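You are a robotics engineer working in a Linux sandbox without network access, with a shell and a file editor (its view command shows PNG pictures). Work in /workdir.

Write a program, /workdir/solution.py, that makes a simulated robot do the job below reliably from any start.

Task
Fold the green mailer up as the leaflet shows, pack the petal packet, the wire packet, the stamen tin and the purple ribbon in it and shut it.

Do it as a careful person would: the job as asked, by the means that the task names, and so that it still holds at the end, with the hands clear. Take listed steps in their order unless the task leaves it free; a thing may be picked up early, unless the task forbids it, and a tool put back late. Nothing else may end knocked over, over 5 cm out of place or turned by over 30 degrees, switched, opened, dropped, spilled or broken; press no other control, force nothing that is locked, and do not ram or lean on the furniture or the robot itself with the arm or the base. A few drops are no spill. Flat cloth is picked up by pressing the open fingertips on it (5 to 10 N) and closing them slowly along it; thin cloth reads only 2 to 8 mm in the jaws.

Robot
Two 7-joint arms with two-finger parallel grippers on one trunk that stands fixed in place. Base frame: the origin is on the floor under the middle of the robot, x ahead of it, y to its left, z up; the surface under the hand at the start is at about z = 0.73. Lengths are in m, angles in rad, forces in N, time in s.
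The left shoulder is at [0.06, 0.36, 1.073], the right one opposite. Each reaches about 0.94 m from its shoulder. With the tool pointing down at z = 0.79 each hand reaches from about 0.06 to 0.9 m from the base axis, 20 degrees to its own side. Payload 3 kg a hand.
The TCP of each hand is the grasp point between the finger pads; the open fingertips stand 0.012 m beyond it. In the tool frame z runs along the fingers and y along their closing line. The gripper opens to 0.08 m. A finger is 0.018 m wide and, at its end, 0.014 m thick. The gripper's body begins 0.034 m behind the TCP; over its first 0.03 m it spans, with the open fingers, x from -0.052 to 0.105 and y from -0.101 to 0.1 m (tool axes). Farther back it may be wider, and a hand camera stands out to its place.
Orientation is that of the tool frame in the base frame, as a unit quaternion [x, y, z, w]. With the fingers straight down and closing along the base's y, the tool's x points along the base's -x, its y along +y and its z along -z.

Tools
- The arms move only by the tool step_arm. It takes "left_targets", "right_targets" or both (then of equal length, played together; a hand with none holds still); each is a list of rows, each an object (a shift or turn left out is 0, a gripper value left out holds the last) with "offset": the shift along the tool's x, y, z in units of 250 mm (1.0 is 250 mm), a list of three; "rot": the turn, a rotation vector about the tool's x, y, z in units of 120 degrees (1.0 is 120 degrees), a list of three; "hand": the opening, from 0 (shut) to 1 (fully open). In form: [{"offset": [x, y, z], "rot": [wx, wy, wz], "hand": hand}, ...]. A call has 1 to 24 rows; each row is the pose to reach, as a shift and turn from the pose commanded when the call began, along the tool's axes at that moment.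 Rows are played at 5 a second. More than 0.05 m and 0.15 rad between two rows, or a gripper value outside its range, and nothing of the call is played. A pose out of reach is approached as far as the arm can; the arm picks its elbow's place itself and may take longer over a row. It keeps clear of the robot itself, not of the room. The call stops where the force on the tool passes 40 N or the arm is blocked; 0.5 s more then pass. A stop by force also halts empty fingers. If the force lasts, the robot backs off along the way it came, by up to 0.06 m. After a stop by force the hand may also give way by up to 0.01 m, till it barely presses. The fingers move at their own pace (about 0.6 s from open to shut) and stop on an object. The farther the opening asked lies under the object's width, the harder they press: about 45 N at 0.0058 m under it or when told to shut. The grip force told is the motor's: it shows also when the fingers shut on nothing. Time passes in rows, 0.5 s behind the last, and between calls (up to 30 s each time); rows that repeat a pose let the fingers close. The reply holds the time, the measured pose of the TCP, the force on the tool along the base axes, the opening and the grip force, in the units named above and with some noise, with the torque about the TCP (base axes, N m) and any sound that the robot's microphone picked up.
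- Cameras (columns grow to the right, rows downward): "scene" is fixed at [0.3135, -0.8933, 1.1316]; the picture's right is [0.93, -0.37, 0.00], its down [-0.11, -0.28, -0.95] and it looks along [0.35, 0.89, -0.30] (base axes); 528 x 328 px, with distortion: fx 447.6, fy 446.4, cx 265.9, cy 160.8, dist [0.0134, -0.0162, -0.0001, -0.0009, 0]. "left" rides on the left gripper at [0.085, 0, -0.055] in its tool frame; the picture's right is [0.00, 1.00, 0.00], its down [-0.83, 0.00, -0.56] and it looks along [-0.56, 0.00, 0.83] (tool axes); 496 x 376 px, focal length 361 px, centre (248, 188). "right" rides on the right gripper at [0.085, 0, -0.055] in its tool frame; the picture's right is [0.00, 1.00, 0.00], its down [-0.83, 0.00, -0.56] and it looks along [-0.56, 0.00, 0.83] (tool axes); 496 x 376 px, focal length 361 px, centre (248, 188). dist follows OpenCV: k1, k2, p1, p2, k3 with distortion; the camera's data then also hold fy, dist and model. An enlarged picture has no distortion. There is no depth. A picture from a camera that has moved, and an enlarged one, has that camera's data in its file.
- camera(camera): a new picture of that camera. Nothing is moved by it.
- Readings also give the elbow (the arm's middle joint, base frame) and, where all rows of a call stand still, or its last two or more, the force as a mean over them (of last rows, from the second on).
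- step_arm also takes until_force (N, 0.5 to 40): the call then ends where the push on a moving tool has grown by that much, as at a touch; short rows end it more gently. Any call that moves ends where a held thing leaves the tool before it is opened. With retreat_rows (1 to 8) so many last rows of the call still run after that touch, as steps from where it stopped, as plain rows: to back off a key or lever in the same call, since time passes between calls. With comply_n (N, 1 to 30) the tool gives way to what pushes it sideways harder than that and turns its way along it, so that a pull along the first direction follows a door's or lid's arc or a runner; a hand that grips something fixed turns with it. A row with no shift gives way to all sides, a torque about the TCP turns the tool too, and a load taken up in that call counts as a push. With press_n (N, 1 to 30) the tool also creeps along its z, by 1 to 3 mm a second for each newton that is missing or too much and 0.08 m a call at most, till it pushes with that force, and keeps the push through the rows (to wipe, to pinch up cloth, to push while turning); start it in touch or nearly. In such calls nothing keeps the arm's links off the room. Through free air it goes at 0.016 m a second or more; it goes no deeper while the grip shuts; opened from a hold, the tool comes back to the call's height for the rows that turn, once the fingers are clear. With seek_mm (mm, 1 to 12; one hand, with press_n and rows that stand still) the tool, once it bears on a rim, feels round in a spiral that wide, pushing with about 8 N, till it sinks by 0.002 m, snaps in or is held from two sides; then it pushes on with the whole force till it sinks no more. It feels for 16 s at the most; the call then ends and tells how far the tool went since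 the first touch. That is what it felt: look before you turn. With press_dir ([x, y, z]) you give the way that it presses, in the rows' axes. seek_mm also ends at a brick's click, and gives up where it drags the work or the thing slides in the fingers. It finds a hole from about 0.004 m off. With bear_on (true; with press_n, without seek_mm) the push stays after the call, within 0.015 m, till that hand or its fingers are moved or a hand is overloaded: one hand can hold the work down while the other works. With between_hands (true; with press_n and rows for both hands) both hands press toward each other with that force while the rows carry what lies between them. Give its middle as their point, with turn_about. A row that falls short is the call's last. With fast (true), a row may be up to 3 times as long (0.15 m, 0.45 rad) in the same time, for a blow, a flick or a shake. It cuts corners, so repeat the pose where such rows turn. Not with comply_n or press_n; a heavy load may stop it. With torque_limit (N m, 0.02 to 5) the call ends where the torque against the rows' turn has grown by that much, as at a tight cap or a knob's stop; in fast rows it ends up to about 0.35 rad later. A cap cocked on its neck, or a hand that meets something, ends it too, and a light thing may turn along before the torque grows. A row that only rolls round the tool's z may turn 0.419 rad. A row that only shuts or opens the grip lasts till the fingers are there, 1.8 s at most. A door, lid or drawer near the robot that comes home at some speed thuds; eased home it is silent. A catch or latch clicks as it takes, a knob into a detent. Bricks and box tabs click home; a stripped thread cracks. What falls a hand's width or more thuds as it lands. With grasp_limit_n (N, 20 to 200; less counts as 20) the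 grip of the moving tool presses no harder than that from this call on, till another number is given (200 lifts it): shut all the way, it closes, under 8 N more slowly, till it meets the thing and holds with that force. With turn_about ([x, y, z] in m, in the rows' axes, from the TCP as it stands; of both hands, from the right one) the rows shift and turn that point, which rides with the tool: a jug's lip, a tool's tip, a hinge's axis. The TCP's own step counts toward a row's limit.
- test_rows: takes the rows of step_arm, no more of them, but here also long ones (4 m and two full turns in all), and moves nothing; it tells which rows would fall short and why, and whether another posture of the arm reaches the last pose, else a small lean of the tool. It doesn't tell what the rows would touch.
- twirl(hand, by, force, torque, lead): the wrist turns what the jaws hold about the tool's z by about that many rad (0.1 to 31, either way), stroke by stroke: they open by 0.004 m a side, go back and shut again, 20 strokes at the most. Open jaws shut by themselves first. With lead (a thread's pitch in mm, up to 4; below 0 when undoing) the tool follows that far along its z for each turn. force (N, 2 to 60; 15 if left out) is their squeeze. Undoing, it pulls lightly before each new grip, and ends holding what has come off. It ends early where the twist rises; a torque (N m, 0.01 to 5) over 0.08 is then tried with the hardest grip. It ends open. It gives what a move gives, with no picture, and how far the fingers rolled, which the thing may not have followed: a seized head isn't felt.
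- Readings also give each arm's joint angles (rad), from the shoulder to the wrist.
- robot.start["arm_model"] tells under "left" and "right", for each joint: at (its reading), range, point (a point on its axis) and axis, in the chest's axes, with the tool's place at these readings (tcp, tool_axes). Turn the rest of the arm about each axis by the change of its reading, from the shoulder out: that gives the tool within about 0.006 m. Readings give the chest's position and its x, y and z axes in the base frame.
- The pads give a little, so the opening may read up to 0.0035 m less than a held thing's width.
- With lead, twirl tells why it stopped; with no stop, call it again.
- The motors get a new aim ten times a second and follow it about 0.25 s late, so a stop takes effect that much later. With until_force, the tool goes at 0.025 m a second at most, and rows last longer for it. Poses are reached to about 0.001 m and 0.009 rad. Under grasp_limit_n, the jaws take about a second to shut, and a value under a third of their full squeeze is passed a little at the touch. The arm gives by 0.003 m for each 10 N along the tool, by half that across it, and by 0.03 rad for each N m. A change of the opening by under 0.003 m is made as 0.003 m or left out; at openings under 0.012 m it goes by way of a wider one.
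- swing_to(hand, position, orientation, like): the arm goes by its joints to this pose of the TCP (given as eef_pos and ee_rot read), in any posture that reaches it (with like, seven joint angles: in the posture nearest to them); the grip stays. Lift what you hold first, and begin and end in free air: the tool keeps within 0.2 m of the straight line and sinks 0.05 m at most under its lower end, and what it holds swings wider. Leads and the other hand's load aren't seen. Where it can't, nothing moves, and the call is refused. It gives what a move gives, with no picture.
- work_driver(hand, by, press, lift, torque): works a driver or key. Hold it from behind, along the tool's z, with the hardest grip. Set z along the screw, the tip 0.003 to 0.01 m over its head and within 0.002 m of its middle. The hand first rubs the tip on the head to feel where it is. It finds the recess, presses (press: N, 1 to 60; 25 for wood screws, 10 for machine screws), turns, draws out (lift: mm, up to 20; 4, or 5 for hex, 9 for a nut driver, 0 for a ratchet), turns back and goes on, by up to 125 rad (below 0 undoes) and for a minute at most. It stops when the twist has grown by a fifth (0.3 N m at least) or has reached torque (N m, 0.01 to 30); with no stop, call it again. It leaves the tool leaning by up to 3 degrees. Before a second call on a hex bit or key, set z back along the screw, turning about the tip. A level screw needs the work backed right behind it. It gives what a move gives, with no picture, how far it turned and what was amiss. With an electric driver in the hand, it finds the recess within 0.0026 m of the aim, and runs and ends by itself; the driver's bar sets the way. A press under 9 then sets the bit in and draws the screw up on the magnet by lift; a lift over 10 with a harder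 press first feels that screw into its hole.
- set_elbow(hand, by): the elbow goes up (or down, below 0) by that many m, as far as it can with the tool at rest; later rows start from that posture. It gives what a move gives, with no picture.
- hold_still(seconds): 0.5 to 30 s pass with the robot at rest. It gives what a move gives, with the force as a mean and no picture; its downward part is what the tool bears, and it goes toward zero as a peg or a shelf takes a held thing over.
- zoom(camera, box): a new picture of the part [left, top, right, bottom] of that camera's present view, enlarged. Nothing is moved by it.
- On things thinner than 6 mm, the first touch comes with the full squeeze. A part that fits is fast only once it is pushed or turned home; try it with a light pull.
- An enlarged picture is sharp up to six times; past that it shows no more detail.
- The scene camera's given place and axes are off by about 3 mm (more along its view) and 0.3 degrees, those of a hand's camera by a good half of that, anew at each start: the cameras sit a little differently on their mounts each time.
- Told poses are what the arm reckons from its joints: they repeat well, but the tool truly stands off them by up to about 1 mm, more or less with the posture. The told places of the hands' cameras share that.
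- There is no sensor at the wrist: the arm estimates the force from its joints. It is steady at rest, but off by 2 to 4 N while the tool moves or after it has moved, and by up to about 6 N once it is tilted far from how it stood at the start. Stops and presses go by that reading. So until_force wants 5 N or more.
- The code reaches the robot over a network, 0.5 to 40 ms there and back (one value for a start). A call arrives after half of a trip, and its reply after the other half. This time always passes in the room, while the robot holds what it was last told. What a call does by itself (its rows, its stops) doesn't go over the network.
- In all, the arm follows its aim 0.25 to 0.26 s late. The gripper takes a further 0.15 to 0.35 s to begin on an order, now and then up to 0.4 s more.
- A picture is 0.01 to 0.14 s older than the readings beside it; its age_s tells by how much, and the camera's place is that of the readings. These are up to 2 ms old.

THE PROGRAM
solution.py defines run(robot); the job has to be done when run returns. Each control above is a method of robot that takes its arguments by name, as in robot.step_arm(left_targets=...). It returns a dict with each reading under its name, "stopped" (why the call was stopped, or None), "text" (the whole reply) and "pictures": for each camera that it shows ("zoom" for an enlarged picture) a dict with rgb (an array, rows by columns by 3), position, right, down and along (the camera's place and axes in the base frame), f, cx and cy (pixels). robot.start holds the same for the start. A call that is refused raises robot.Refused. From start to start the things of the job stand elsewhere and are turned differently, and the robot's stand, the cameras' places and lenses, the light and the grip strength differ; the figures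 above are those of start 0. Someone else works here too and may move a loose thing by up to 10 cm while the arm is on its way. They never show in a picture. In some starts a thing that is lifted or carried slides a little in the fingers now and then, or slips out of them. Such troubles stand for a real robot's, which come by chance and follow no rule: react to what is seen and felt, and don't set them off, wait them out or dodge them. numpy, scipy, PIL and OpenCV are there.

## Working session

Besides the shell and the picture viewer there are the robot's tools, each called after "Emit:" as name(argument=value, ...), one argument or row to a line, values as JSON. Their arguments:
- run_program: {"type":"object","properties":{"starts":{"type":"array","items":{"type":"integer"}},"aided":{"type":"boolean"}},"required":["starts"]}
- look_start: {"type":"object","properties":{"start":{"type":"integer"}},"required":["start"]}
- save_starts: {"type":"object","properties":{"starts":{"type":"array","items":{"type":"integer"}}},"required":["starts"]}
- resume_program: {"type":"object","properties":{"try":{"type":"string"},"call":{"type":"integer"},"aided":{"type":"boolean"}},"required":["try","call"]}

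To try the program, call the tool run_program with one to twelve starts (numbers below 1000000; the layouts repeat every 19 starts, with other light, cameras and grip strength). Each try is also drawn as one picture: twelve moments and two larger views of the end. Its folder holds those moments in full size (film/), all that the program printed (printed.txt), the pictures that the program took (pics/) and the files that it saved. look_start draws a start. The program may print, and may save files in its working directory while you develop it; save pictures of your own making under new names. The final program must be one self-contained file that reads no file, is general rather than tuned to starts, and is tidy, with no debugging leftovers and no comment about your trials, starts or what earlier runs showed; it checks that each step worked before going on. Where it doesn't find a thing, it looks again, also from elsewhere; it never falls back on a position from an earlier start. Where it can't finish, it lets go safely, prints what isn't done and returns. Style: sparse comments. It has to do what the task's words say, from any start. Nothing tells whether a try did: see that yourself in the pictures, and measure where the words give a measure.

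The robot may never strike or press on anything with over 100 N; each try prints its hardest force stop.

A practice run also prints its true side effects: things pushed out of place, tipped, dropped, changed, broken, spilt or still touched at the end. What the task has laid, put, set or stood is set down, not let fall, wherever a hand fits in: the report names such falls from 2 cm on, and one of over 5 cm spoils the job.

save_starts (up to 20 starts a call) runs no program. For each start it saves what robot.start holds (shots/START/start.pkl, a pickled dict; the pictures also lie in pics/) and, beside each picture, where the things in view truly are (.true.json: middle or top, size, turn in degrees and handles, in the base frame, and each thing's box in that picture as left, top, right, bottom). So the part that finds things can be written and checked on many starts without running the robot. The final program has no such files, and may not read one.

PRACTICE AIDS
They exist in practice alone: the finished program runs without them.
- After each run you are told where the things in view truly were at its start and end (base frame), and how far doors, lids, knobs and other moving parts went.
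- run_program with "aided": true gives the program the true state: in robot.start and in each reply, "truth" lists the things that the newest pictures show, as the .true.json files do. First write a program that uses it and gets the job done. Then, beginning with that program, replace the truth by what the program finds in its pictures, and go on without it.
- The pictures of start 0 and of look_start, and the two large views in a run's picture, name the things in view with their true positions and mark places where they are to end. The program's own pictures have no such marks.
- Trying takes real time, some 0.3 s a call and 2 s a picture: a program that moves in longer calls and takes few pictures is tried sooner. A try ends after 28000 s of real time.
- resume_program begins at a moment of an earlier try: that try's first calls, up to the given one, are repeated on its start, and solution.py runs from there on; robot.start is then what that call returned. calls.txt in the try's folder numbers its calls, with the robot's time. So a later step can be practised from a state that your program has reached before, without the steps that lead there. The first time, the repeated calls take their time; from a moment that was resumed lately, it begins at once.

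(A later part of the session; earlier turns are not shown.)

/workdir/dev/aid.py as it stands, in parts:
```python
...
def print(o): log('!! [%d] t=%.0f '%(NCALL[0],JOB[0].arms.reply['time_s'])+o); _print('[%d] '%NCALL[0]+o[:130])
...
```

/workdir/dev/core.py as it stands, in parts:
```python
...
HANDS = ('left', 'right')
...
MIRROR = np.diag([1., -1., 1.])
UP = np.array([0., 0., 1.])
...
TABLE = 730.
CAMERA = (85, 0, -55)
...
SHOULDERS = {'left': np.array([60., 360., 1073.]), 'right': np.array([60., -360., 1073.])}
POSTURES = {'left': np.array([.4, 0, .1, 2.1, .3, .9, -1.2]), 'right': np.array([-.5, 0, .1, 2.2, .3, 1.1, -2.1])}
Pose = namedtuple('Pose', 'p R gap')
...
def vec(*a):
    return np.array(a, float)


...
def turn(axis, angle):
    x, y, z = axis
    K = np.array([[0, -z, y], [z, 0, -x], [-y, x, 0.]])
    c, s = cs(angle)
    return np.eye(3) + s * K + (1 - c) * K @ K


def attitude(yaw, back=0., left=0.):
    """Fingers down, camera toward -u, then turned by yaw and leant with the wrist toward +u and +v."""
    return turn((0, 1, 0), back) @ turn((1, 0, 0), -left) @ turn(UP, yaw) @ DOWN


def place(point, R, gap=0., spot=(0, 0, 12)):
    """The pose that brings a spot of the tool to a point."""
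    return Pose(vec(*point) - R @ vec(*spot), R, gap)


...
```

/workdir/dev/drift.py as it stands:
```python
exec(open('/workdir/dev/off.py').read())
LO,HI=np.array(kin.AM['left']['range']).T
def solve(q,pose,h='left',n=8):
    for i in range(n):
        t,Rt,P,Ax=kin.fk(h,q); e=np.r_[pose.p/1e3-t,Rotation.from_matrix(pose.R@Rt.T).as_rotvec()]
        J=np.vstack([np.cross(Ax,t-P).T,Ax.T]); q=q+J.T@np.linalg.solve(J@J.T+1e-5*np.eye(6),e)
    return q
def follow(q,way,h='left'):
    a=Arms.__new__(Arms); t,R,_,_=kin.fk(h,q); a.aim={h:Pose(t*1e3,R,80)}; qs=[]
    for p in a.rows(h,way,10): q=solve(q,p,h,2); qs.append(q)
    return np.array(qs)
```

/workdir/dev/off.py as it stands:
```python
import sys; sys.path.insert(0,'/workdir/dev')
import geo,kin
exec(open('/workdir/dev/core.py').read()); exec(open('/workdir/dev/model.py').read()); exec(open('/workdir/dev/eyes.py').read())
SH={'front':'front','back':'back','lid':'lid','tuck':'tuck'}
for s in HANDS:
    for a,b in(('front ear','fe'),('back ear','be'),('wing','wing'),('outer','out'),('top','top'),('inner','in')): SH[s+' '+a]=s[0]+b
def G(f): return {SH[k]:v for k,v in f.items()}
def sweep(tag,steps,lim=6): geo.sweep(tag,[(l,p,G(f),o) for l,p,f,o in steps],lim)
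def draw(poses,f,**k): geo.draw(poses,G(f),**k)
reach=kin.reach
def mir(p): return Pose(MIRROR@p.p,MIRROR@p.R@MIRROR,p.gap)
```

```bash
cd /workdir; cp /tmp/job_before_pin.py dev/job.py; cat > /tmp/a.py <<'E'
exec(open('/workdir/dev/drift.py').read())
print(np.round(LO,2),np.round(HI,2))
for i,(x,y,h) in enumerate(kin.POSES):
    o='%2d (%.0f,%.0f,%.0f)'%(i,x*1e3,y*1e3,h)
    for hand in HANDS:
        F=MIRROR if hand=='left' else np.eye(3); A=turn(UP,h); org=vec(x*1e3,y*1e3,730)
        gap,v=65,-40
        def B(p): return Pose(org+A@F@p.p,A@F@p.R@F,p.gap)
        way=[B(place((gap-99.8,v,z),attitude(90,a),gap,(0,-gap/2-13,12))) for a,z in((-2,120),(-2,0),(10,0),(20,0),(29,0),(29,55))]
        s=1 if hand=='left' else -1
        w=place((np.clip(x*1e3+40,440,620),y*1e3+340*s,TABLE+330),attitude(-90*s,0,16.5*s),80,CAMERA)
        q=solve(POSTURES[hand],w,hand,20); qs=follow(q,way,hand); lo,hi=np.array(kin.AM[hand]['range']).T
        m=np.minimum(qs-lo,hi-qs).min(0); r=(org-SHOULDERS[hand])[:2]
        o+='  %s r%.0f rel%4.0f q%d m%.2f q6=%.2f..%.2f'%(hand[0],np.linalg.norm(r),np.degrees(np.arctan2(r[1],r[0]))-h,m.argmin()+1,m.min(),qs[:,5].min(),qs[:,5].max())
    print(o)
E
python3 /tmp/a.py
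```

```text
[-2.86 -1.73 -2.86  0.1  -2.86 -0.58 -3.65] [2.86 1.73 2.86 3.04 2.86 3.12 2.08]
 0 (522,-161,3)  l r696 rel -52 q2 m0.83 q6=0.46..1.12  r r503 rel  20 q4 m0.33 q6=0.08..1.01
 1 (545,-167,18)  l r717 rel -66 q2 m0.80 q6=0.55..1.03  r r522 rel   3 q4 m0.42 q6=0.11..1.07
 2 (447,-167,-30)  l r654 rel -24 q4 m0.66 q6=0.34..1.23  r r432 rel  56 q4 m0.17 q6=0.21..1.02
 3 (590,-290,-15)  l r838 rel -36 q4 m-30.12 q6=0.78..15.02  r r534 rel  22 q4 m0.43 q6=0.11..1.13
 4 (555,-101,-8)  l r676 rel -35 q4 m0.85 q6=0.38..1.22  r r559 rel  36 q4 m0.51 q6=0.20..0.98
 5 (388,-149,-17)  l r605 rel -40 q4 m0.49 q6=0.28..1.03  r r390 rel  50 q3 m-0.13 q6=0.03..1.04
 6 (364,-179,9)  l r619 rel -70 q4 m0.55 q6=0.39..0.77  r r354 rel  21 q4 m-0.18 q6=-0.32..1.06
 7 (493,-231,-20)  l r733 rel -34 q2 m0.68 q6=0.51..1.37  r r452 rel  36 q4 m0.18 q6=0.05..1.05
 8 (517,-173,-14)  l r702 rel -35 q2 m0.79 q6=0.44..1.27  r r494 rel  37 q4 m0.31 q6=0.10..1.02
 9 (544,-238,7)  l r769 rel -58 q2 m0.62 q6=0.65..1.25  r r499 rel   7 q4 m0.33 q6=0.05..1.07
10 (482,-216,34)  l r714 rel -87 q2 m0.79 q6=0.62..0.80  r r446 rel -15 q4 m0.23 q6=-0.01..1.04
11 (581,-259,-35)  l r809 rel -15 q4 m-0.58 q6=0.70..2.05  r r531 rel  46 q4 m0.45 q6=0.14..1.11
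12 (411,-261,-19)  l r713 rel -42 q2 m0.74 q6=0.49..1.24  r r365 rel  34 q4 m-0.29 q6=-0.14..1.08
13 (420,-120,-0)  l r600 rel -53 q4 m0.50 q6=0.30..0.91  r r432 rel  34 q4 m0.12 q6=0.17..1.01
14 (395,-201,15)  l r653 rel -75 q4 m0.60 q6=0.47..0.78  r r371 rel  10 q4 m-0.04 q6=-0.26..1.06
15 (496,-225,16)  l r729 rel -69 q2 m0.75 q6=0.59..1.01  r r456 rel   1 q4 m0.21 q6=-0.02..1.05
16 (536,-187,4)  l r726 rel -53 q2 m0.75 q6=0.53..1.18  r r507 rel  16 q4 m0.35 q6=0.08..1.03
17 (511,-173,-18)  l r698 rel -32 q2 m0.79 q6=0.43..1.29  r r489 rel  40 q4 m0.30 q6=0.11..1.02
18 (428,-243,25)  l r706 rel -84 q4 m0.76 q6=0.61..0.79  r r386 rel  -8 q4 m0.04 q6=-0.18..1.06
```

```bash
cd /workdir && ls dev && cat dev/b && wc -l dev/*.py && cat dev/core.py dev/model.py
```

```text
aid.py
b
core.py
drift.py
dry.py
ev
eyes.py
flow.py
full
geo.py
job.py
kin.py
last
leaflets.json
lg
main.py
mk
model.py
off.py
old
ortho.png
pinchstat.py
poses.json
sheet
sub.py
sv.py
v1.py
v2.py
v3.py
v4.py
v5.py
warn
#!/bin/bash
# b            -> dev build (logging only);  b final -> clean build;  b RUN CALL extra.py -> resume build with saved state
cd /workdir; (cat dev/core.py dev/model.py dev/eyes.py; echo; echo; cat dev/job.py dev/flow.py; if [ "$1" != final ]; then cat dev/aid.py; fi
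if [ -n "$2" ]; then python3 -c "
import pickle,glob
print('STATE=',repr(pickle.load(open(glob.glob('runs/$1')[0]+'/state%03d.pkl'%$2,'rb'))).replace('np.float64',''))"; cat $3; fi) > solution.py; python3 -m py_compile solution.py
  136 dev/aid.py
  205 dev/core.py
   11 dev/drift.py
   35 dev/dry.py
  298 dev/eyes.py
  246 dev/flow.py
   99 dev/geo.py
  443 dev/job.py
   48 dev/kin.py
   75 dev/main.py
   55 dev/model.py
   11 dev/off.py
   16 dev/pinchstat.py
    2 dev/sub.py
   45 dev/sv.py
   20 dev/v1.py
    8 dev/v2.py
    4 dev/v3.py
   16 dev/v4.py
   23 dev/v5.py
 1796 total
"""Fold the green mailer, pack the four things into it and shut it.

Lengths are in mm and angles in degrees. The mailer's frame has its origin on the table under the middle of
the floor panel, u toward the lid, v to the left and z up.
"""
import re
from collections import Counter, namedtuple
from copy import deepcopy
from itertools import product

import cv2
import numpy as np
from scipy import ndimage
from scipy.optimize import least_squares
from scipy.spatial.transform import Rotation

HANDS = ('left', 'right')
DOWN = np.diag([-1., 1., -1.])
MIRROR = np.diag([1., -1., 1.])
UP = np.array([0., 0., 1.])
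CARD = 3.
TABLE = 730.
CAMERA = (85, 0, -55)
GIVE = np.array([.15, .15, .3])
SHOULDERS = {'left': np.array([60., 360., 1073.]), 'right': np.array([60., -360., 1073.])}
POSTURES = {'left': np.array([.4, 0, .1, 2.1, .3, .9, -1.2]), 'right': np.array([-.5, 0, .1, 2.2, .3, 1.1, -2.1])}

Pose = namedtuple('Pose', 'p R gap')


class Setback(Exception):
    """A step did not have its effect."""


class Stuck(Setback):
    """An arm cannot follow its way."""


def vec(*a):
    return np.array(a, float)


def cs(angle):
    return np.cos(np.radians(angle)), np.sin(np.radians(angle))


def turn(axis, angle):
    x, y, z = axis
    K = np.array([[0, -z, y], [z, 0, -x], [-y, x, 0.]])
    c, s = cs(angle)
    return np.eye(3) + s * K + (1 - c) * K @ K


def attitude(yaw, back=0., left=0.):
    """Fingers down, camera toward -u, then turned by yaw and leant with the wrist toward +u and +v."""
    return turn((0, 1, 0), back) @ turn((1, 0, 0), -left) @ turn(UP, yaw) @ DOWN


def place(point, R, gap=0., spot=(0, 0, 12)):
    """The pose that brings a spot of the tool to a point."""
    return Pose(vec(*point) - R @ vec(*spot), R, gap)


def shifted(pose, *by, gap=None):
    return Pose(pose.p + vec(*by), pose.R, pose.gap if gap is None else gap)


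def drawn_back(pose, by, gap=None):
    return shifted(pose, *(-by * pose.R[:, 2]), gap=gap)


def tip_corners(pose, fingers=(1, -1)):
    corners = [(x, f * (pose.gap / 2 + y), z) for f in fingers for y in (0, 13)
               for x, z in ((-9, 8), (-6, 12), (6, 12), (9, 8))]
    return pose.p + np.array(corners) @ pose.R.T


def hand_blocks(pose):
    """The corners of the blocks that a hand fills: fingers, body, camera and wrist."""
    half = pose.gap / 2
    spans = [((-11, 11), (s * half, s * (half + 27)), (-34, 13)) for s in (1, -1)]
    spans += [((-55, 32), (-105, 105), (-110, -32)), ((25, 115), (-16, 16), (-85, -40)),
              ((-75, 75), (-95, 95), (-330, -100))]
    return [pose.p + np.array(list(product(*span))) @ pose.R.T for span in spans]


def against(pose, point, normal, fingers=(1, -1)):
    """The pose moved along a plane's normal until the fingertips just touch the plane."""
    return shifted(pose, *(-((tip_corners(pose, fingers) - point) @ normal).min() * normal))


def at_height(pose, z):
    return against(pose, z * UP, UP)


def lean_and_yaw(R, hand):
    """Splits an attitude, with the yaw counted within the range of that hand's wrist."""
    axis = np.cross(UP, -R[:, 2])
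    size = np.linalg.norm(axis)
    lean = axis * np.arctan2(size, -R[2, 2]) / max(size, 1e-9)
    flat = Rotation.from_rotvec(-lean).as_matrix() @ R @ DOWN
    middle = -80 if hand == 'left' else 70
    return lean, (np.degrees(np.arctan2(flat[1, 0], flat[0, 0])) - middle + 180) % 360 - 180 + middle


class Arms:
    """The robot's two hands, in the base frame."""

    def __init__(self, robot):
        self.robot = robot
        self.reply = robot.start
        self.clicks = 0
        self.aim = {h: self.pose(h) for h in HANDS}

    def call(self, control, **arguments):
        reply = getattr(self.robot, control)(**arguments)
        if 'left_eef_pos' in reply:
            self.reply = reply
            self.clicks += bool(re.search('heard: .*click', reply['text']))
        return reply

    def pose(self, hand):
        r = self.reply
        return Pose(vec(*r[hand + '_eef_pos']) * 1e3, Rotation.from_quat(r[hand + '_ee_rot']).as_matrix(),
                    r[hand + '_gripper_width'] * 1e3)

    def force(self, hand):
        return vec(*self.reply[hand + '_contact_force'])

    def joints(self, hand):
        return vec(*self.reply[hand + '_joint angles'])

    def check(self, hand, slack=9):
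        if np.linalg.norm(self.aim[hand].p - self.pose(hand).p) > slack + .5 * np.linalg.norm(self.force(hand)):
            raise Setback('the %s hand fell short' % hand)

    def swing(self, hand, pose, like):
        try:
            self.call('swing_to', hand=hand, position=(pose.p / 1e3).tolist(),
                      orientation=Rotation.from_matrix(pose.R).as_quat().tolist(), like=like.tolist())
        except self.robot.Refused:
            return
        self.aim[hand] = pose

    def unwind(self, hand, pose):
        """Untwists an arm that has wound itself up on its way to a pose in free air, and takes up any miss."""
        joints, easy = self.joints(hand), POSTURES[hand]
        if abs(joints - easy)[[2, 4]].max() > .45 and self.pose(hand).p[2] > TABLE + 130:
            self.swing(hand, pose, np.r_[easy[:6], joints[6]])
        self.check(hand)
        aim, pose = self.aim[hand], self.pose(hand)
        if np.linalg.norm(aim.p - pose.p) > 1.6 or Rotation.from_matrix(aim.R.T @ pose.R).magnitude() > .012:
            self.aim[hand] = pose._replace(gap=aim.gap)

    def wait(self, seconds):
        self.call('hold_still', seconds=seconds)

    def rows(self, hand, way, step):
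        rows, last = [], self.aim[hand]
        for pose in way:
            (lean0, yaw0), (lean1, yaw1) = lean_and_yaw(last.R, hand), lean_and_yaw(pose.R, hand)
            angle = np.hypot(np.degrees(np.linalg.norm(lean1 - lean0)), yaw1 - yaw0)
            n = max(1, int(np.ceil(max(np.linalg.norm(pose.p - last.p) / step, angle / 8) - .01)))
            for t in np.arange(1, n + 1) / n:
                R = Rotation.from_rotvec(lean0 + t * (lean1 - lean0)).as_matrix() @ turn(UP, yaw0 + t * (yaw1 - yaw0))
                rows.append(Pose(last.p + t * (pose.p - last.p), R @ DOWN, last.gap + t * (pose.gap - last.gap)))
            last = pose
        return rows

    def move(self, ways, step=45., slips=False, exact=True, **options):
        """Plays each hand's list of poses; raises Setback where a hand is stopped or falls far short."""
        hitches, n = 0, np.inf
        while any(ways.values()):
            plan = {h: self.rows(h, way, step) for h, way in ways.items()}
            before, n = n, max(map(len, plan.values()))
            hitches += n >= before
            if hitches > 4:
                raise Stuck('an arm cannot follow its way')
            plan = {h: rows + rows[-1:] * (n - len(rows)) for h, rows in plan.items()}
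            targets = {}
            for h, rows in plan.items():
                p, R, _ = self.aim[h]
                targets[h + '_targets'] = [
                    {'offset': (R.T @ (row.p - p) / 250).tolist(),
                     'rot': (np.degrees(Rotation.from_matrix(R.T @ row.R).as_rotvec()) / 120).tolist(),
                     'hand': float(np.clip(row.gap / 80, 0, 1))} for row in rows[:22]]
            reply = self.call('step_arm', **targets, **options)
            stopped, short = reply['stopped'], dict(re.findall(r'(\w+) hand out of reach.*?row (\d+)', reply['text']))
            row = re.search(r'row (\d+)', stopped or '')
            played = min(n, 22, *map(int, short.values()), int(row[1]) if row else n)
            for h, rows in plan.items():
                self.aim[h] = rows[played - 1]
                if exact and not stopped:
                    self.check(h, 25 if h in short else 9)
            for h in short:
                p, R, _ = self.pose(h)
                self.aim[h] = Pose(p - R @ (GIVE * (self.force(h) @ R)), R, self.aim[h].gap)
            if stopped:
                for h in HANDS if 'now the measured' in stopped else plan:
                    self.aim[h] = self.pose(h)._replace(gap=self.aim[h].gap)
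                if not slips or 'held thing left' not in stopped:
                    raise Setback('a hand was stopped: ' + stopped[:90])
                played -= 1
            ways = {h: rows[played:] for h, rows in plan.items()}

EAR = [(59.5, 92.5), (112, 92.5), (111, 119), (96.5, 145), (64, 145), (59.5, 140)]
WING = [(117.5, 84.5), (217.5, 84.5), (200.5, 133.5), (164, 133.5), (143, 121), (127, 108), (119, 95)]
TUCK = [(224, -80), (254, -80), (265, -77), (273, -69), (276, -58), (276, 58), (273, 69), (265, 77), (254, 80),
        (224, 80)]
INNER = [(-54, 160.5), (54, 160.5), (50.5, 217), (-50.5, 217)]
Panel = namedtuple('Panel', 'parent hinge outward outline')
Item = namedtuple('Item', 'hues saturation size band berth roll pitch')
ITEMS = {'petal packet': Item((338, 370), .45, (70, 45, 18), 18, (-2, -50), 20, 8),
         'wire packet': Item((203, 232), .45, (85, 26, 17), 17, (0, 52), -10, 8),
         'stamen tin': Item((42, 68), .62, (44, 44, 18), 5, (17, 14), 0, 17),
         'purple ribbon': Item((250, 290), .3, (40, 40, 18), 18, (-26, -2), 0, 8)}
LOCKED = {'outer': 89.5, 'top': 88, 'inner': 92, 'front ear': 89.5, 'back ear': 89.5}


def oblong(u0, u1, v0, v1):
    return [(u0, v0), (u1, v0), (u1, v1), (u0, v1)]


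def blank_panels():
    panels = {'floor': (None, 0, (1, 0), oblong(-56.5, 56.5, -96, 96)),
              'front': ('floor', 56.5, (-1, 0), oblong(-114.5, -56.5, -92.5, 92.5)),
              'back': ('floor', 56.5, (1, 0), oblong(56.5, 114.5, -92.5, 92.5)),
              'lid': ('back', 114.5, (1, 0), oblong(114.5, 224, -84.5, 84.5)),
              'tuck': ('lid', 224, (1, 0), TUCK)}
    for side, s in zip(HANDS, (1, -1)):
        for name, parent, hinge, outline in (
                ('front ear', 'front', 92.5, [(-u, v) for u, v in EAR]), ('back ear', 'back', 92.5, EAR),
                ('wing', 'lid', 84.5, WING), ('outer', 'floor', 96, oblong(-57, 57, 99, 154)),
                ('top', side + ' outer', 154, oblong(-54, 54, 154, 160.5)), ('inner', side + ' top', 160.5, INNER)):
            panels[side + ' ' + name] = (parent, hinge, (0, s), [(u, v * s) for u, v in outline])
    return {name: Panel(parent, hinge, vec(*out, 0), np.array(outline, float))
            for name, (parent, hinge, out, outline) in panels.items()}


PANELS = blank_panels()


def panel_frames(folds):
    """For each panel, the turn and shift that take its flat (u, v, 0) to the mailer's frame."""
    frames = {'floor': (np.eye(3), CARD / 2 * UP)}
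    for name, panel in PANELS.items():
        if panel.parent:
            R0, t0 = frames[panel.parent]
            R = turn(np.cross(panel.outward, UP), folds.get(name, 0))
            hinge = panel.hinge * panel.outward
            frames[name] = R0 @ R, t0 + R0 @ (hinge - R @ hinge)
    return frames


def on_panel(name, folds, u, v, inward=0.):
    """A point of a panel, and the normal of the panel's outer face."""
    R, t = panel_frames(folds)[name]
    return R @ vec(u, v, inward) + t, -R[:, 2]
```

```bash
cd /workdir && cat dev/job.py
```

```text
class Hands:
    """The hands in the mailer's frame. Strokes are written for the right one working and the left one holding;
    side mirrors them."""

    def __init__(self, robot):
        self.arms = Arms(robot)
        self.box = Mailer((500, -100, TABLE), 0)
        self.mounts = {hand: np.zeros(6) for hand in HANDS}
        self.side = 'right'
        self.hold = None

    def hand(self, role):
        return self.side if role == 'work' else HANDS[self.side == 'left']

    def flip(self):
        return MIRROR if self.side == 'left' else np.eye(3)

    def to_base(self, pose):
        F, A = self.flip(), self.box.axes
        return Pose(self.box.origin + A @ F @ pose.p, A @ F @ pose.R @ F, pose.gap)

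    def to_box(self, pose):
        F, A = self.flip(), self.box.axes
        return Pose(F @ A.T @ (pose.p - self.box.origin), F @ A.T @ pose.R @ F, pose.gap)

    def where(self, role):
        return self.to_box(self.arms.pose(self.hand(role)))

    def aim(self, role):
        return self.to_box(self.arms.aim[self.hand(role)])

    def force(self, role):
        return self.flip() @ self.box.axes.T @ self.arms.force(self.hand(role))

    def go(self, step=45., work=None, hold=None, **options):
        self.arms.move({self.hand(role): [self.to_base(p) for p in way]
                        for role, way in (('work', work), ('hold', hold)) if way}, step, **options)

    def over(self, role, pose, height):
        """A way to a pose that crosses at no less than a height."""
        now = self.aim(role)
        return [shifted(now, 0, 0, max(0, height - now.p[2])), shifted(pose, 0, 0, max(0, height - pose.p[2])), pose]

    def around(self, role, pose, height=100):
        """A way to a pose on which the hand turns well in front of the raised lid."""
        way = self.over(role, pose, height)
        return way[:1] + [shifted(p, min(0, -72 - p.p[0]), 0, 0) for p in way[:2]] + way[1:]

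    def downward(self, role):
        """The way to aim so that a pressing arm pushes straight down: it spreads away from its shoulder."""
        hand = self.hand(role)
        inward = (SHOULDERS[hand] - self.arms.aim[hand].p) * (1, 1, 0)
        return self.flip() @ self.box.axes.T @ (.38 * inward / np.linalg.norm(inward) - UP)

    def press(self, role, force, reach=20, way=None, **options):
        """Lowers a hand by small steps until it meets this much more force."""
        before, way, gone = self.force(role)[2], self.downward(role) if way is None else way, 0.
        while gone < reach:
            missing = force + before - self.force(role)[2]
            if missing < .15 * force:
                return
            step = max(1.5, missing / 2.8)
            self.go(2., **{role: [shifted(self.aim(role), *(step * way))]}, **options)
            gone += step
        raise Setback('the %s hand met nothing' % self.hand(role))

    def pin(self, role, pose, force=20):
        self.go(**{role: self.over(role, pose, 120)})
        self.go(25., **{role: [shifted(at_height(pose, CARD + z), *(-3 * (self.downward(role) + UP))) for z in (12, 4)]})
        self.press(role, force)

    def let_up(self, role):
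        self.go(**{role: [shifted(self.aim(role), *(-8 * self.downward(role))), shifted(self.aim(role), 0, 0, 25)]})

    def view(self, hand):
        picture = self.arms.call('camera', camera=hand)['pictures'][hand]
        return View(picture, self.mounts[hand], [self.arms.pose(h) for h in HANDS])

    def watching(self, hand, aside=0):
        """The pose from which a hand sees the whole mailer from its own side."""
        s, (x, y, _) = 1 if hand == 'left' else -1, self.box.origin
        x = np.clip(x + 40 * cs(self.box.folds['back'])[0], 440, 620) + aside
        return place((x, y + 340 * s, TABLE + 330 + abs(aside) / 2), attitude(-90 * s, 0, 16.5 * s), 80, CAMERA)

    def travel(self, poses):
        """Takes hands up and across to poses high over the table."""
        arms = self.arms
        try:
            arms.move({h: [shifted(arms.aim[h], 0, 0, max(0, TABLE + 250 - arms.aim[h].p[2])), pose, pose, pose]
                       for h, pose in poses.items()}, exact=False)
        except Stuck:
            if min(arms.pose(hand).p[2] for hand in poses) < TABLE + 160:
                raise
            for hand, pose in poses.items():
                arms.swing(hand, pose, POSTURES[hand])

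    def stand_at(self, poses):
        self.travel(poses)
        for hand, pose in poses.items():
            self.arms.unwind(hand, pose)

    def stand_by(self, hands, aside=0):
        self.stand_at({hand: self.watching(hand, aside) for hand in hands})

    def look(self, expected=(), hands=None):
        """Finds the mailer anew with the free hands' cameras; expected holds the folds that should have changed."""
        self.box.folds.update(expected)
        hands, doubtful, views = hands or ([self.side] if self.hold else HANDS), list(expected), []
        for aside in (0, -70, 90):
            self.stand_by(hands, aside)
            views = views[-len(hands):] + [self.view(hand) for hand in hands]
            box = self.box.refound(views, doubtful)
            if box:
                self.box = box
                return
            doubtful += [name for name in self.box.loose() if name not in doubtful and 'top' not in name]
        raise Setback('the mailer is not to be made out')

    def back_off(self):
        """Frees both hands, the working one first."""
        arms, self.hold = self.arms, None
        for hand in map(self.hand, ('work', 'hold')):
            start = arms.pose(hand)
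            if start.p[2] < TABLE + 230:
                loose = shifted(start, 0, 0, 5, gap=min(80, start.gap + 18))
                for way in ([loose] * 4, [drawn_back(loose, 55)]):
                    try:
                        arms.move({hand: way}, 20, exact=False, grasp_limit_n=200)
                    except Setback:
                        arms.wait(1)


class Folder(Hands):
    """The strokes that fold the card."""

    def pinch_up_front(self):
        """One finger pins the floor, the other grips the front edge, and the hand rolls back on its heel."""
        self.side = 'left' if np.linalg.norm((self.box.origin - SHOULDERS['left'])[:2]) < 740 else 'right'
        gap, v = 65, -40

        def before_edge(u, z):
            return at_height(place((u, v, 0), attitude(90, -2.4), gap, (0, gap / 2, 12)), z)

        self.go(work=self.over('work', before_edge(-121, 25), 120) + [before_edge(-121, 4)])
        self.press('work', 5, 10)
        level = tip_corners(self.where('work'), (-1,))[:, 2].min() - CARD
        self.go(1.5, work=[before_edge(-119, level + .6), before_edge(-112.8, level + .6)])
        way, depth, before = self.downward('work'), 6, self.force('work')[2]

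        def rolled(angle, squeeze):
            heel = vec(gap - 99.8, v, level) + (depth + np.interp(angle, (-1.1, 7, 29), (0, 1.3, 2.5))) * way
            return place(heel, attitude(90, angle), gap - squeeze, (0, -gap / 2 - 13, 12))

        self.go(1.3, work=[rolled(-1.1, 0)])
        depth += np.clip((22 + before - self.force('work')[2]) / 2.8, 0, 5)
        self.go(1.3, work=[rolled(-1.1, 0)])
        self.go(work=[rolled(-1.1, 5)], grasp_limit_n=20)
        self.go(work=[rolled(a, 5 if a < 11 else 11) for a in (3, 7, 11, 15, 20, 25, 29)])
        self.arms.wait(4)
        last = shifted(rolled(29, 11), *(-depth * (way + UP)))
        self.go(work=[shifted(last, *(max(0, depth - z) * (way + UP) + z * UP)) for z in (3, 6, 9, 12, 18)]
                + [shifted(last, -8, 0, 26, gap=80)] * 4
                + [shifted(last, -20, 0, 55, gap=80)])
        self.go(work=[self.aim('work')], grasp_limit_n=200)

    def overfold_front(self):
        self.side = 'right' if self.box.heading > 12 else 'left'
        top = 130 if self.box.folds['back'] < 35 else 150
        R, gap, spot = attitude(90, 1.5, -22), 30, (0, -28, 12)

        def on_edge(angle):
            point, _ = on_panel('front', {'front': angle}, -113, -74, -1.5)
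            return at_height(place(point, R, gap, spot), max(point[2] - 12, 2))

        def on_face(angle):
            point, normal = on_panel('front', {'front': angle}, -105, -74, -1.5)
            return against(place(point, R, gap, spot), point, normal)

        start = min(self.box.folds['front'], 82)
        ready = shifted(on_edge(start), -10, 0, 0)
        self.go(work=self.over('work', shifted(ready, 0, 0, 15), 90))
        self.pin('hold', place((15, 58, 70), attitude(0, 10), 80))
        self.go(8., work=[ready])
        self.go(work=[on_edge(a) for a in np.arange(start, 90, 8)]
                + [on_face(a) for a in (90, 100, 110, 120, *range(126, top + 1, 4))], exact=False)
        self.arms.wait(5)
        self.go(work=[on_face(a) for a in np.linspace(top - 15, .4 * top, 6)] + [shifted(on_face(.4 * top), -5, 0, 55)],
                exact=False)
        self.let_up('hold')

    @staticmethod
    def on_front_wall(angle, gap=0., v=67, lean=18):
        """The holding hand's grip on the front wall."""
        point, _ = on_panel('front', {'front': angle}, -90 - lean * .4, v)
        return place(point, attitude(-90, angle - 90, lean), gap, (0, 0, 0))

    def grip_front(self, angle, gap=44, **where):
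        grip = self.on_front_wall(angle, gap, **where)
        self.go(hold=self.around('hold', drawn_back(grip, 45)) + [grip])
        self.go(hold=[grip._replace(gap=0)], grasp_limit_n=200)
        self.hold = 'front'
        self.check_hold()

    def check_hold(self):
        if self.hold == 'front' and not 1 < self.where('hold').gap < 5:
            raise Setback('the front wall is not in the jaws')

    def let_go(self, gap=40):
        if self.hold == 'front':
            grip = self.aim('hold')._replace(gap=gap)
            self.go(hold=[grip])
            self.go(hold=[drawn_back(grip, 55)])
        elif self.hold == 'side':
            self.let_up('hold')
            self.go(hold=[shifted(self.aim('hold'), 0, 60, 40)])
        self.hold = None

    def shift_box(self, origin):
        """Slides the mailer by the front wall and squares it up: sideways first, then forward or back."""
        grip, start, way = self.on_front_wall(85), (self.box.origin.copy(), self.box.heading), []
        for t in .5 - .5 * np.cos(np.linspace(0, np.pi, 20)):
            self.box.origin = start[0] + (origin - start[0]) * (t * t, t * (2 - t), 0)
            self.box.heading = start[1] * (1 - t)
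            way.append(self.to_base(shifted(grip, 0, 0, 2 * np.sin(np.pi * t))))
        self.arms.move({self.hand('hold'): way}, 20)

    def crease_back(self, place_for_it):
        """The lid is pinned to the table while the floor is swung over it by the front wall."""
        def swung(angle):
            c, s = cs(angle)
            return shifted(self.on_front_wall(max(82, angle - 6)), 113 * (1 - c), 0, 114 * s)

        self.side = 'right'
        self.grip_front(min(self.box.folds['front'], 85))
        self.shift_box(place_for_it)
        self.pin('work', place((150, -66, 70), attitude(180, 12, -20)))
        try:
            self.go(hold=[swung(a) for a in range(0, 109, 6)])
            self.arms.wait(8)
            self.go(hold=[swung(a) for a in range(100, 59, -8)])
            self.let_up('work')
            self.stand_by([self.side])
            self.go(hold=[swung(a) for a in (52, 42, 32, 22, 12, 5, 0)] + [self.on_front_wall(65)])
            self.check_hold()
        except Setback:
            self.back_off()
            self.stand_by(HANDS)
            self.pin('hold', place((-10, 165, 70), attitude(-90, 0, 15)), 8)
            raise
        self.let_go()

    def overfold_back(self):
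        self.side = 'right'
        v = 10

        def on_face(angle):
            point, normal = on_panel('back', {'back': angle}, 106.5, v, -1.5)
            return against(place(point, attitude(180, max(0, 128 - angle)), 0, (-7, 0, 11)), point, normal)

        u, _, z = on_panel('tuck', self.box.folds, 276, 0)[0]
        u = max(u, 110)
        self.pin('hold', place((0, 178, 70), attitude(-90, 0, 15), 80))
        self.go(work=self.over('work', place((u + 65, v, z + 25), attitude(180)), z + 45))
        self.go(20., work=[place((u + 62, v, z - 75), attitude(180)), place((175, v, 80), attitude(180, 8)),
                           place((120, v, 52), attitude(180, 25))]
                + [on_face(a) for a in (88, 96, 104, 112, 120, 128, 136, 142, 147, 151, 154)])
        for angle in (157, 160, 163, 166):
            self.arms.wait(1.5)
            if self.force('work')[2] < 24:
                self.go(work=[on_face(angle)])
        self.arms.wait(10)
        self.go(work=[on_face(a) for a in range(158, 87, -7)] + [place((125, v, 52), attitude(180, 28)),
                place((170, v, 80), attitude(180, 8)), place((170, v, 250), attitude(180))])
        self.let_up('hold')

    def fold_back_ear(self):
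        def on_ear(angle, lower=0):
            point, normal = on_panel('right back ear', {'back': back, 'right back ear': angle}, 81 - lower,
                                     np.interp(angle, (-40, -10), (-136, -131)), -1.5)
            R = turn(UP, -np.clip(angle, 0, 90)) @ attitude(90, np.interp(angle, (-30, -5), (-8, 0)),
                                                            -np.interp(angle, (53, 88, 150), (38, 23, 28)))
            gap = np.interp(angle, (-30, 0, 35), (0, 34, 80))
            return against(place(point, R, gap, (0, gap / 2 + 13, 10)), point, normal, (1,))

        back, start = self.box.folds['back'], min(self.box.folds[self.side + ' back ear'], 40) - 16
        self.go(work=self.over('work', drawn_back(on_ear(start), 60), 100) + [on_ear(start)])
        self.go(work=[on_ear(a) for a in np.linspace(start, 125, 17)[1:]]
                + [on_ear(a, lower) for a, lower in ((134, 2), (142, 4), (149, 6), (154, 8))], slips=True, exact=False)
        self.go(work=[on_ear(155, lower) for lower in np.linspace(8, 15, 20)], exact=False)
        self.go(work=[on_ear(140, 12)] + [on_ear(a) for a in (120, 100, 80, 65)] + [shifted(on_ear(65), 0, -20, 65)])

    def fold_front_ear(self):
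        def on_ear(angle):
            point, normal = on_panel('right front ear', {'front': 88, 'right front ear': angle}, -78, -134, -1.5)
            return against(place(point, attitude(0), 80, (0, 46.5, 12)), point, normal, (1,))

        self.go(work=self.over('work', on_ear(-25), 90))
        self.go(work=[on_ear(a) for a in range(-10, 147, 12)])
        self.arms.wait(6)
        self.go(work=[on_ear(a) for a in (130, 110, 90, 65)] + [shifted(on_ear(65), 0, -20, 65)])

    def raise_side(self):
        """The box is tipped to get a finger under the side, which is then stood up."""
        def tipped(pose, angle):
            X, pivot = turn((1, 0, 0), -angle), vec(0, far, 0)
            return Pose(pivot + X @ (pose.p - pivot), X @ pose.R, pose.gap)

        def under_edge(outer, tip=0.):
            point, _ = on_panel('right inner', {'right outer': outer}, -8, -217 + .35 * tip, -1.5)
            return place(tipped(Pose(point, DOWN, 0), tip).p, attitude(0, 0, -30), 0, (0, 13, 0))

        def on_face(outer):
            point, normal = on_panel('right inner', {'right outer': outer}, -8, -204.5, -1.5)
            return against(place(point, attitude(0, 0, -30), 0, (0, 13, 12)), point, normal, (1,))

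        far = 97.5 if self.box.folds[self.hand('hold') + ' outer'] > 85 else 220
        grip, tip, start = self.aim('hold'), np.degrees(70 / (217 + far)), self.box.folds[self.side + ' outer']
        below = shifted(under_edge(0, tip) if start < 28 else under_edge(start), 0, 0, -24)
        self.go(work=self.over('work', shifted(below, 0, -25, 0), 100))
        if start < 28:
            self.go(8., hold=[tipped(grip, tip * t) for t in (.2, .4, .6, .8, 1)])
            self.go(10., work=[below, under_edge(0, tip)])
            steps = np.linspace(0, 1, 8)[1:]
            self.go(work=[under_edge(36 * t, tip * (1 - t)) for t in steps],
                    hold=[tipped(grip, tip * (1 - t)) for t in steps])
        else:
            self.go(10., work=[below, under_edge(start)])
        self.go(work=[under_edge(a) for a in (42, 48, 54) if a > start] + [on_face(a) for a in range(60, 91, 6)])

    def catch_side(self):
        """Stands up a side that was rolled but sprang back, with the second finger over its inner wall."""
        def at_corner(outer, lean, gap=50):
            point, _ = on_panel('right outer', {'right outer': outer}, -8, -152, -1.5)
            return place(point, attitude(0, 0, -lean), gap, (0, -gap / 2, 3))

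        start = self.box.folds[self.side + ' outer'] - 10
        self.go(work=self.over('work', drawn_back(at_corner(start, 40), 40), 110) + [at_corner(start, 40)])
        self.go(work=[at_corner(a, 40) for a in np.linspace(start, 90, 8)]
                + [at_corner(90, lean, 40 + lean / 4) for lean in range(35, -1, -5)], slips=True)

    def lock_side(self):
        """The inner wall is rolled over the ears and, between the loose jaws, pressed home with the palm."""
        def rolled(roll):
            top = min(.8 * roll, 75)
            folds = {'right outer': 90, 'right top': top, 'right inner': roll - top}
            reach = np.interp(roll, (30, 90, 170), (204.5, 189, 200))
            point, normal = on_panel('right inner', folds, -8, -reach, -1.5)
            R = attitude(0, 0, -np.interp(roll, (0, 50, 110), (30, 25, 0)))
            gap = min(56, .75 * roll, 2 * point[1] + 194 if roll > 120 else 56)
            spot = (0, gap / 2 + np.interp(roll, (30, 90), (13, 0)), 12)
            return against(place(point, R, gap, spot), point, normal, (1,))

        sprung = self.box.folds[self.side + ' inner'] > 30
        self.catch_side() if sprung else self.raise_side()
        self.go(work=[rolled(a) for a in range(130 if sprung else 10, 151, 10)], slips=True)
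        self.seat_tabs()
        self.box.folds.update({self.side + ' ' + part: angle for part, angle in LOCKED.items()})

    def seat_tabs(self):
        """The jaws are rocked shut round the double wall, then twisted to ease the tabs over their slots."""
        def astride(gap, rock=0., twist=0.):
            return place((-8, -98 + gap / 2, 22), attitude(-twist, 0, rock), gap, (0, 0, 4))

        clicks = self.arms.clicks
        self.go(work=[astride(gap, 4 - gap / 6) for gap in (38, 32, 26, 22, 18)], slips=True)
        for _ in range(6):
            self.go(work=[astride(12.5, rock) for rock in (2, 0, -2, -4, -6, -6, -2)], slips=True)
            if self.where('work').gap < 14.2:
                break
        for twist in (12, 16, 20, 23, 26, 26):
            if self.arms.clicks == clicks:
                self.go(work=[astride(12.5, 0, t) for t in np.linspace(0, twist, 10)], slips=True)
                self.go(work=[astride(12.5, rock, twist) for rock in (-2, -4, 0)] + [astride(12.5)], slips=True)
            self.press('work', 12, slips=True)
            self.go(work=[astride(12.5)], slips=True)
            if self.arms.clicks > clicks:
                break
        loose = astride(12.5)._replace(gap=30)
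        self.go(work=[loose, loose, shifted(loose, 0, 0, 65), shifted(loose, 0, -70, 85)], slips=True)

    def fold_tuck(self):
        """The holding hand's body stops the lid while the tuck is pushed over it."""
        def on_tuck(lid, tuck):
            point, normal = on_panel('tuck', {'back': 89, 'lid': lid, 'tuck': tuck}, 262, -45, -1.5)
            R = attitude(90, np.interp(tuck, (0, 100), (10, -20)), -28)
            return against(place(point, R, 0, (0, 13, 12)), point, normal)

        self.go(work=self.over('work', on_tuck(-12, 0), 250))
        self.go(15., work=[on_tuck(0, 0), on_tuck(13, 0)])
        self.go(work=[on_tuck(13, a) for a in (10, 20, 30, 40, 50, 60, 70, 80, 88, 95)])
        self.arms.wait(6)
        self.go(work=[on_tuck(13 * t, 55 + 40 * t) for t in (.8, .6, .4, .2, 0)] + [shifted(on_tuck(0, 55), 0, 0, 45)])

    def fold_wing(self):
        """A level hand sweeps the wing round and squeezes it against the lid."""
        def on_wing(angle):
            point, normal = on_panel('right wing', {'back': 89, 'right wing': angle}, 178, -122, -1.5)
            gap = np.interp(angle, (45, 90), (10, 45))
            if angle > 90:
                gap = 60.5 - point[0] + np.interp(angle, (90, 140), (6, -2))
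            spot = (0, -gap / 2 - np.interp(angle, (70, 110), (13, 0)), 12)
            return against(place(point, attitude(-90, 0, -80), gap, spot), point, normal, (-1,))

        ready = shifted(on_wing(0), 18, 0, 0)
        self.go(work=[place((20, -190, 190), ready.R, ready.gap), shifted(ready, 0, -45, 0), ready])
        self.go(work=[on_wing(a) for a in (*range(0, 131, 10), 138, 145, 151, 157)], slips=True)
        self.arms.wait(8)
        self.go(work=[on_wing(a) for a in (140, 125, 110, 95, 85)] + [shifted(on_wing(85), 0, -45, 0)], slips=True)

    def steady_box(self):
        """The holding hand bears on the top of its side wall, clear of the lid's way."""
        above = place((0, 94.5, 65), attitude(90, 0, 82), 78, (-9, 0, 8))
        self.go(hold=[place((0, 190, 190), above.R, above.gap), shifted(above, 0, 30, 30), above])
        self.hold = 'side'
        self.press('hold', 26, 22, -UP)

    def close_lid(self):
        """The front finger curls the tuck in behind the front wall, the rear one follows on the lid."""
        def on_tuck(lid, tuck):
            point, normal = on_panel('tuck', {'back': 89, 'lid': lid, 'tuck': tuck}, 256, -22, -1.5)
            return against(place(point, attitude(90, min(0, 49 - lid), -18), 48, (0, 24, 12)), point, normal, (1,))

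        def on_lid(lid):
            point, normal = on_panel('lid', {'back': 89, 'lid': lid}, 186, -22, -1.5)
            return against(place(point, attitude(90, -18, -18), 80, (0, -40, 12)), point, normal, (-1,))

        lid, tuck = self.box.folds['lid'], self.box.folds['tuck']
        if lid < 66:
            first = on_tuck(lid, tuck)
            self.go(work=[place((30, -200, 240), first.R, 48), shifted(first, 8, 0, 35), shifted(first, 3, 0, 5)])
            angles = [a for a in (*range(5, 41, 5), 44, 48, 52, 56, 59, 62, 65, 68, 71) if a > lid]
            stages = np.array([(lid, tuck), (lid + 15, tuck + 8), (54, 113), (64, 113), (74, 101)])
            stages = stages if lid < 35 else stages[[0, 3, 4]]
            self.go(work=[first] + [on_tuck(a, np.interp(a, *stages.T)) for a in angles], slips=True)
            self.go(8., work=[on_lid(72)], slips=True)
        else:
            self.go(work=self.over('work', on_lid(lid - 6), 150))
        self.go(work=[on_lid(a) for a in (75, 78, 81, 84, 87, 89, 91, 92)])
        self.arms.wait(8)
        self.go(10., work=[shifted(on_lid(92), 0, 0, 60)])
        self.let_go()
```

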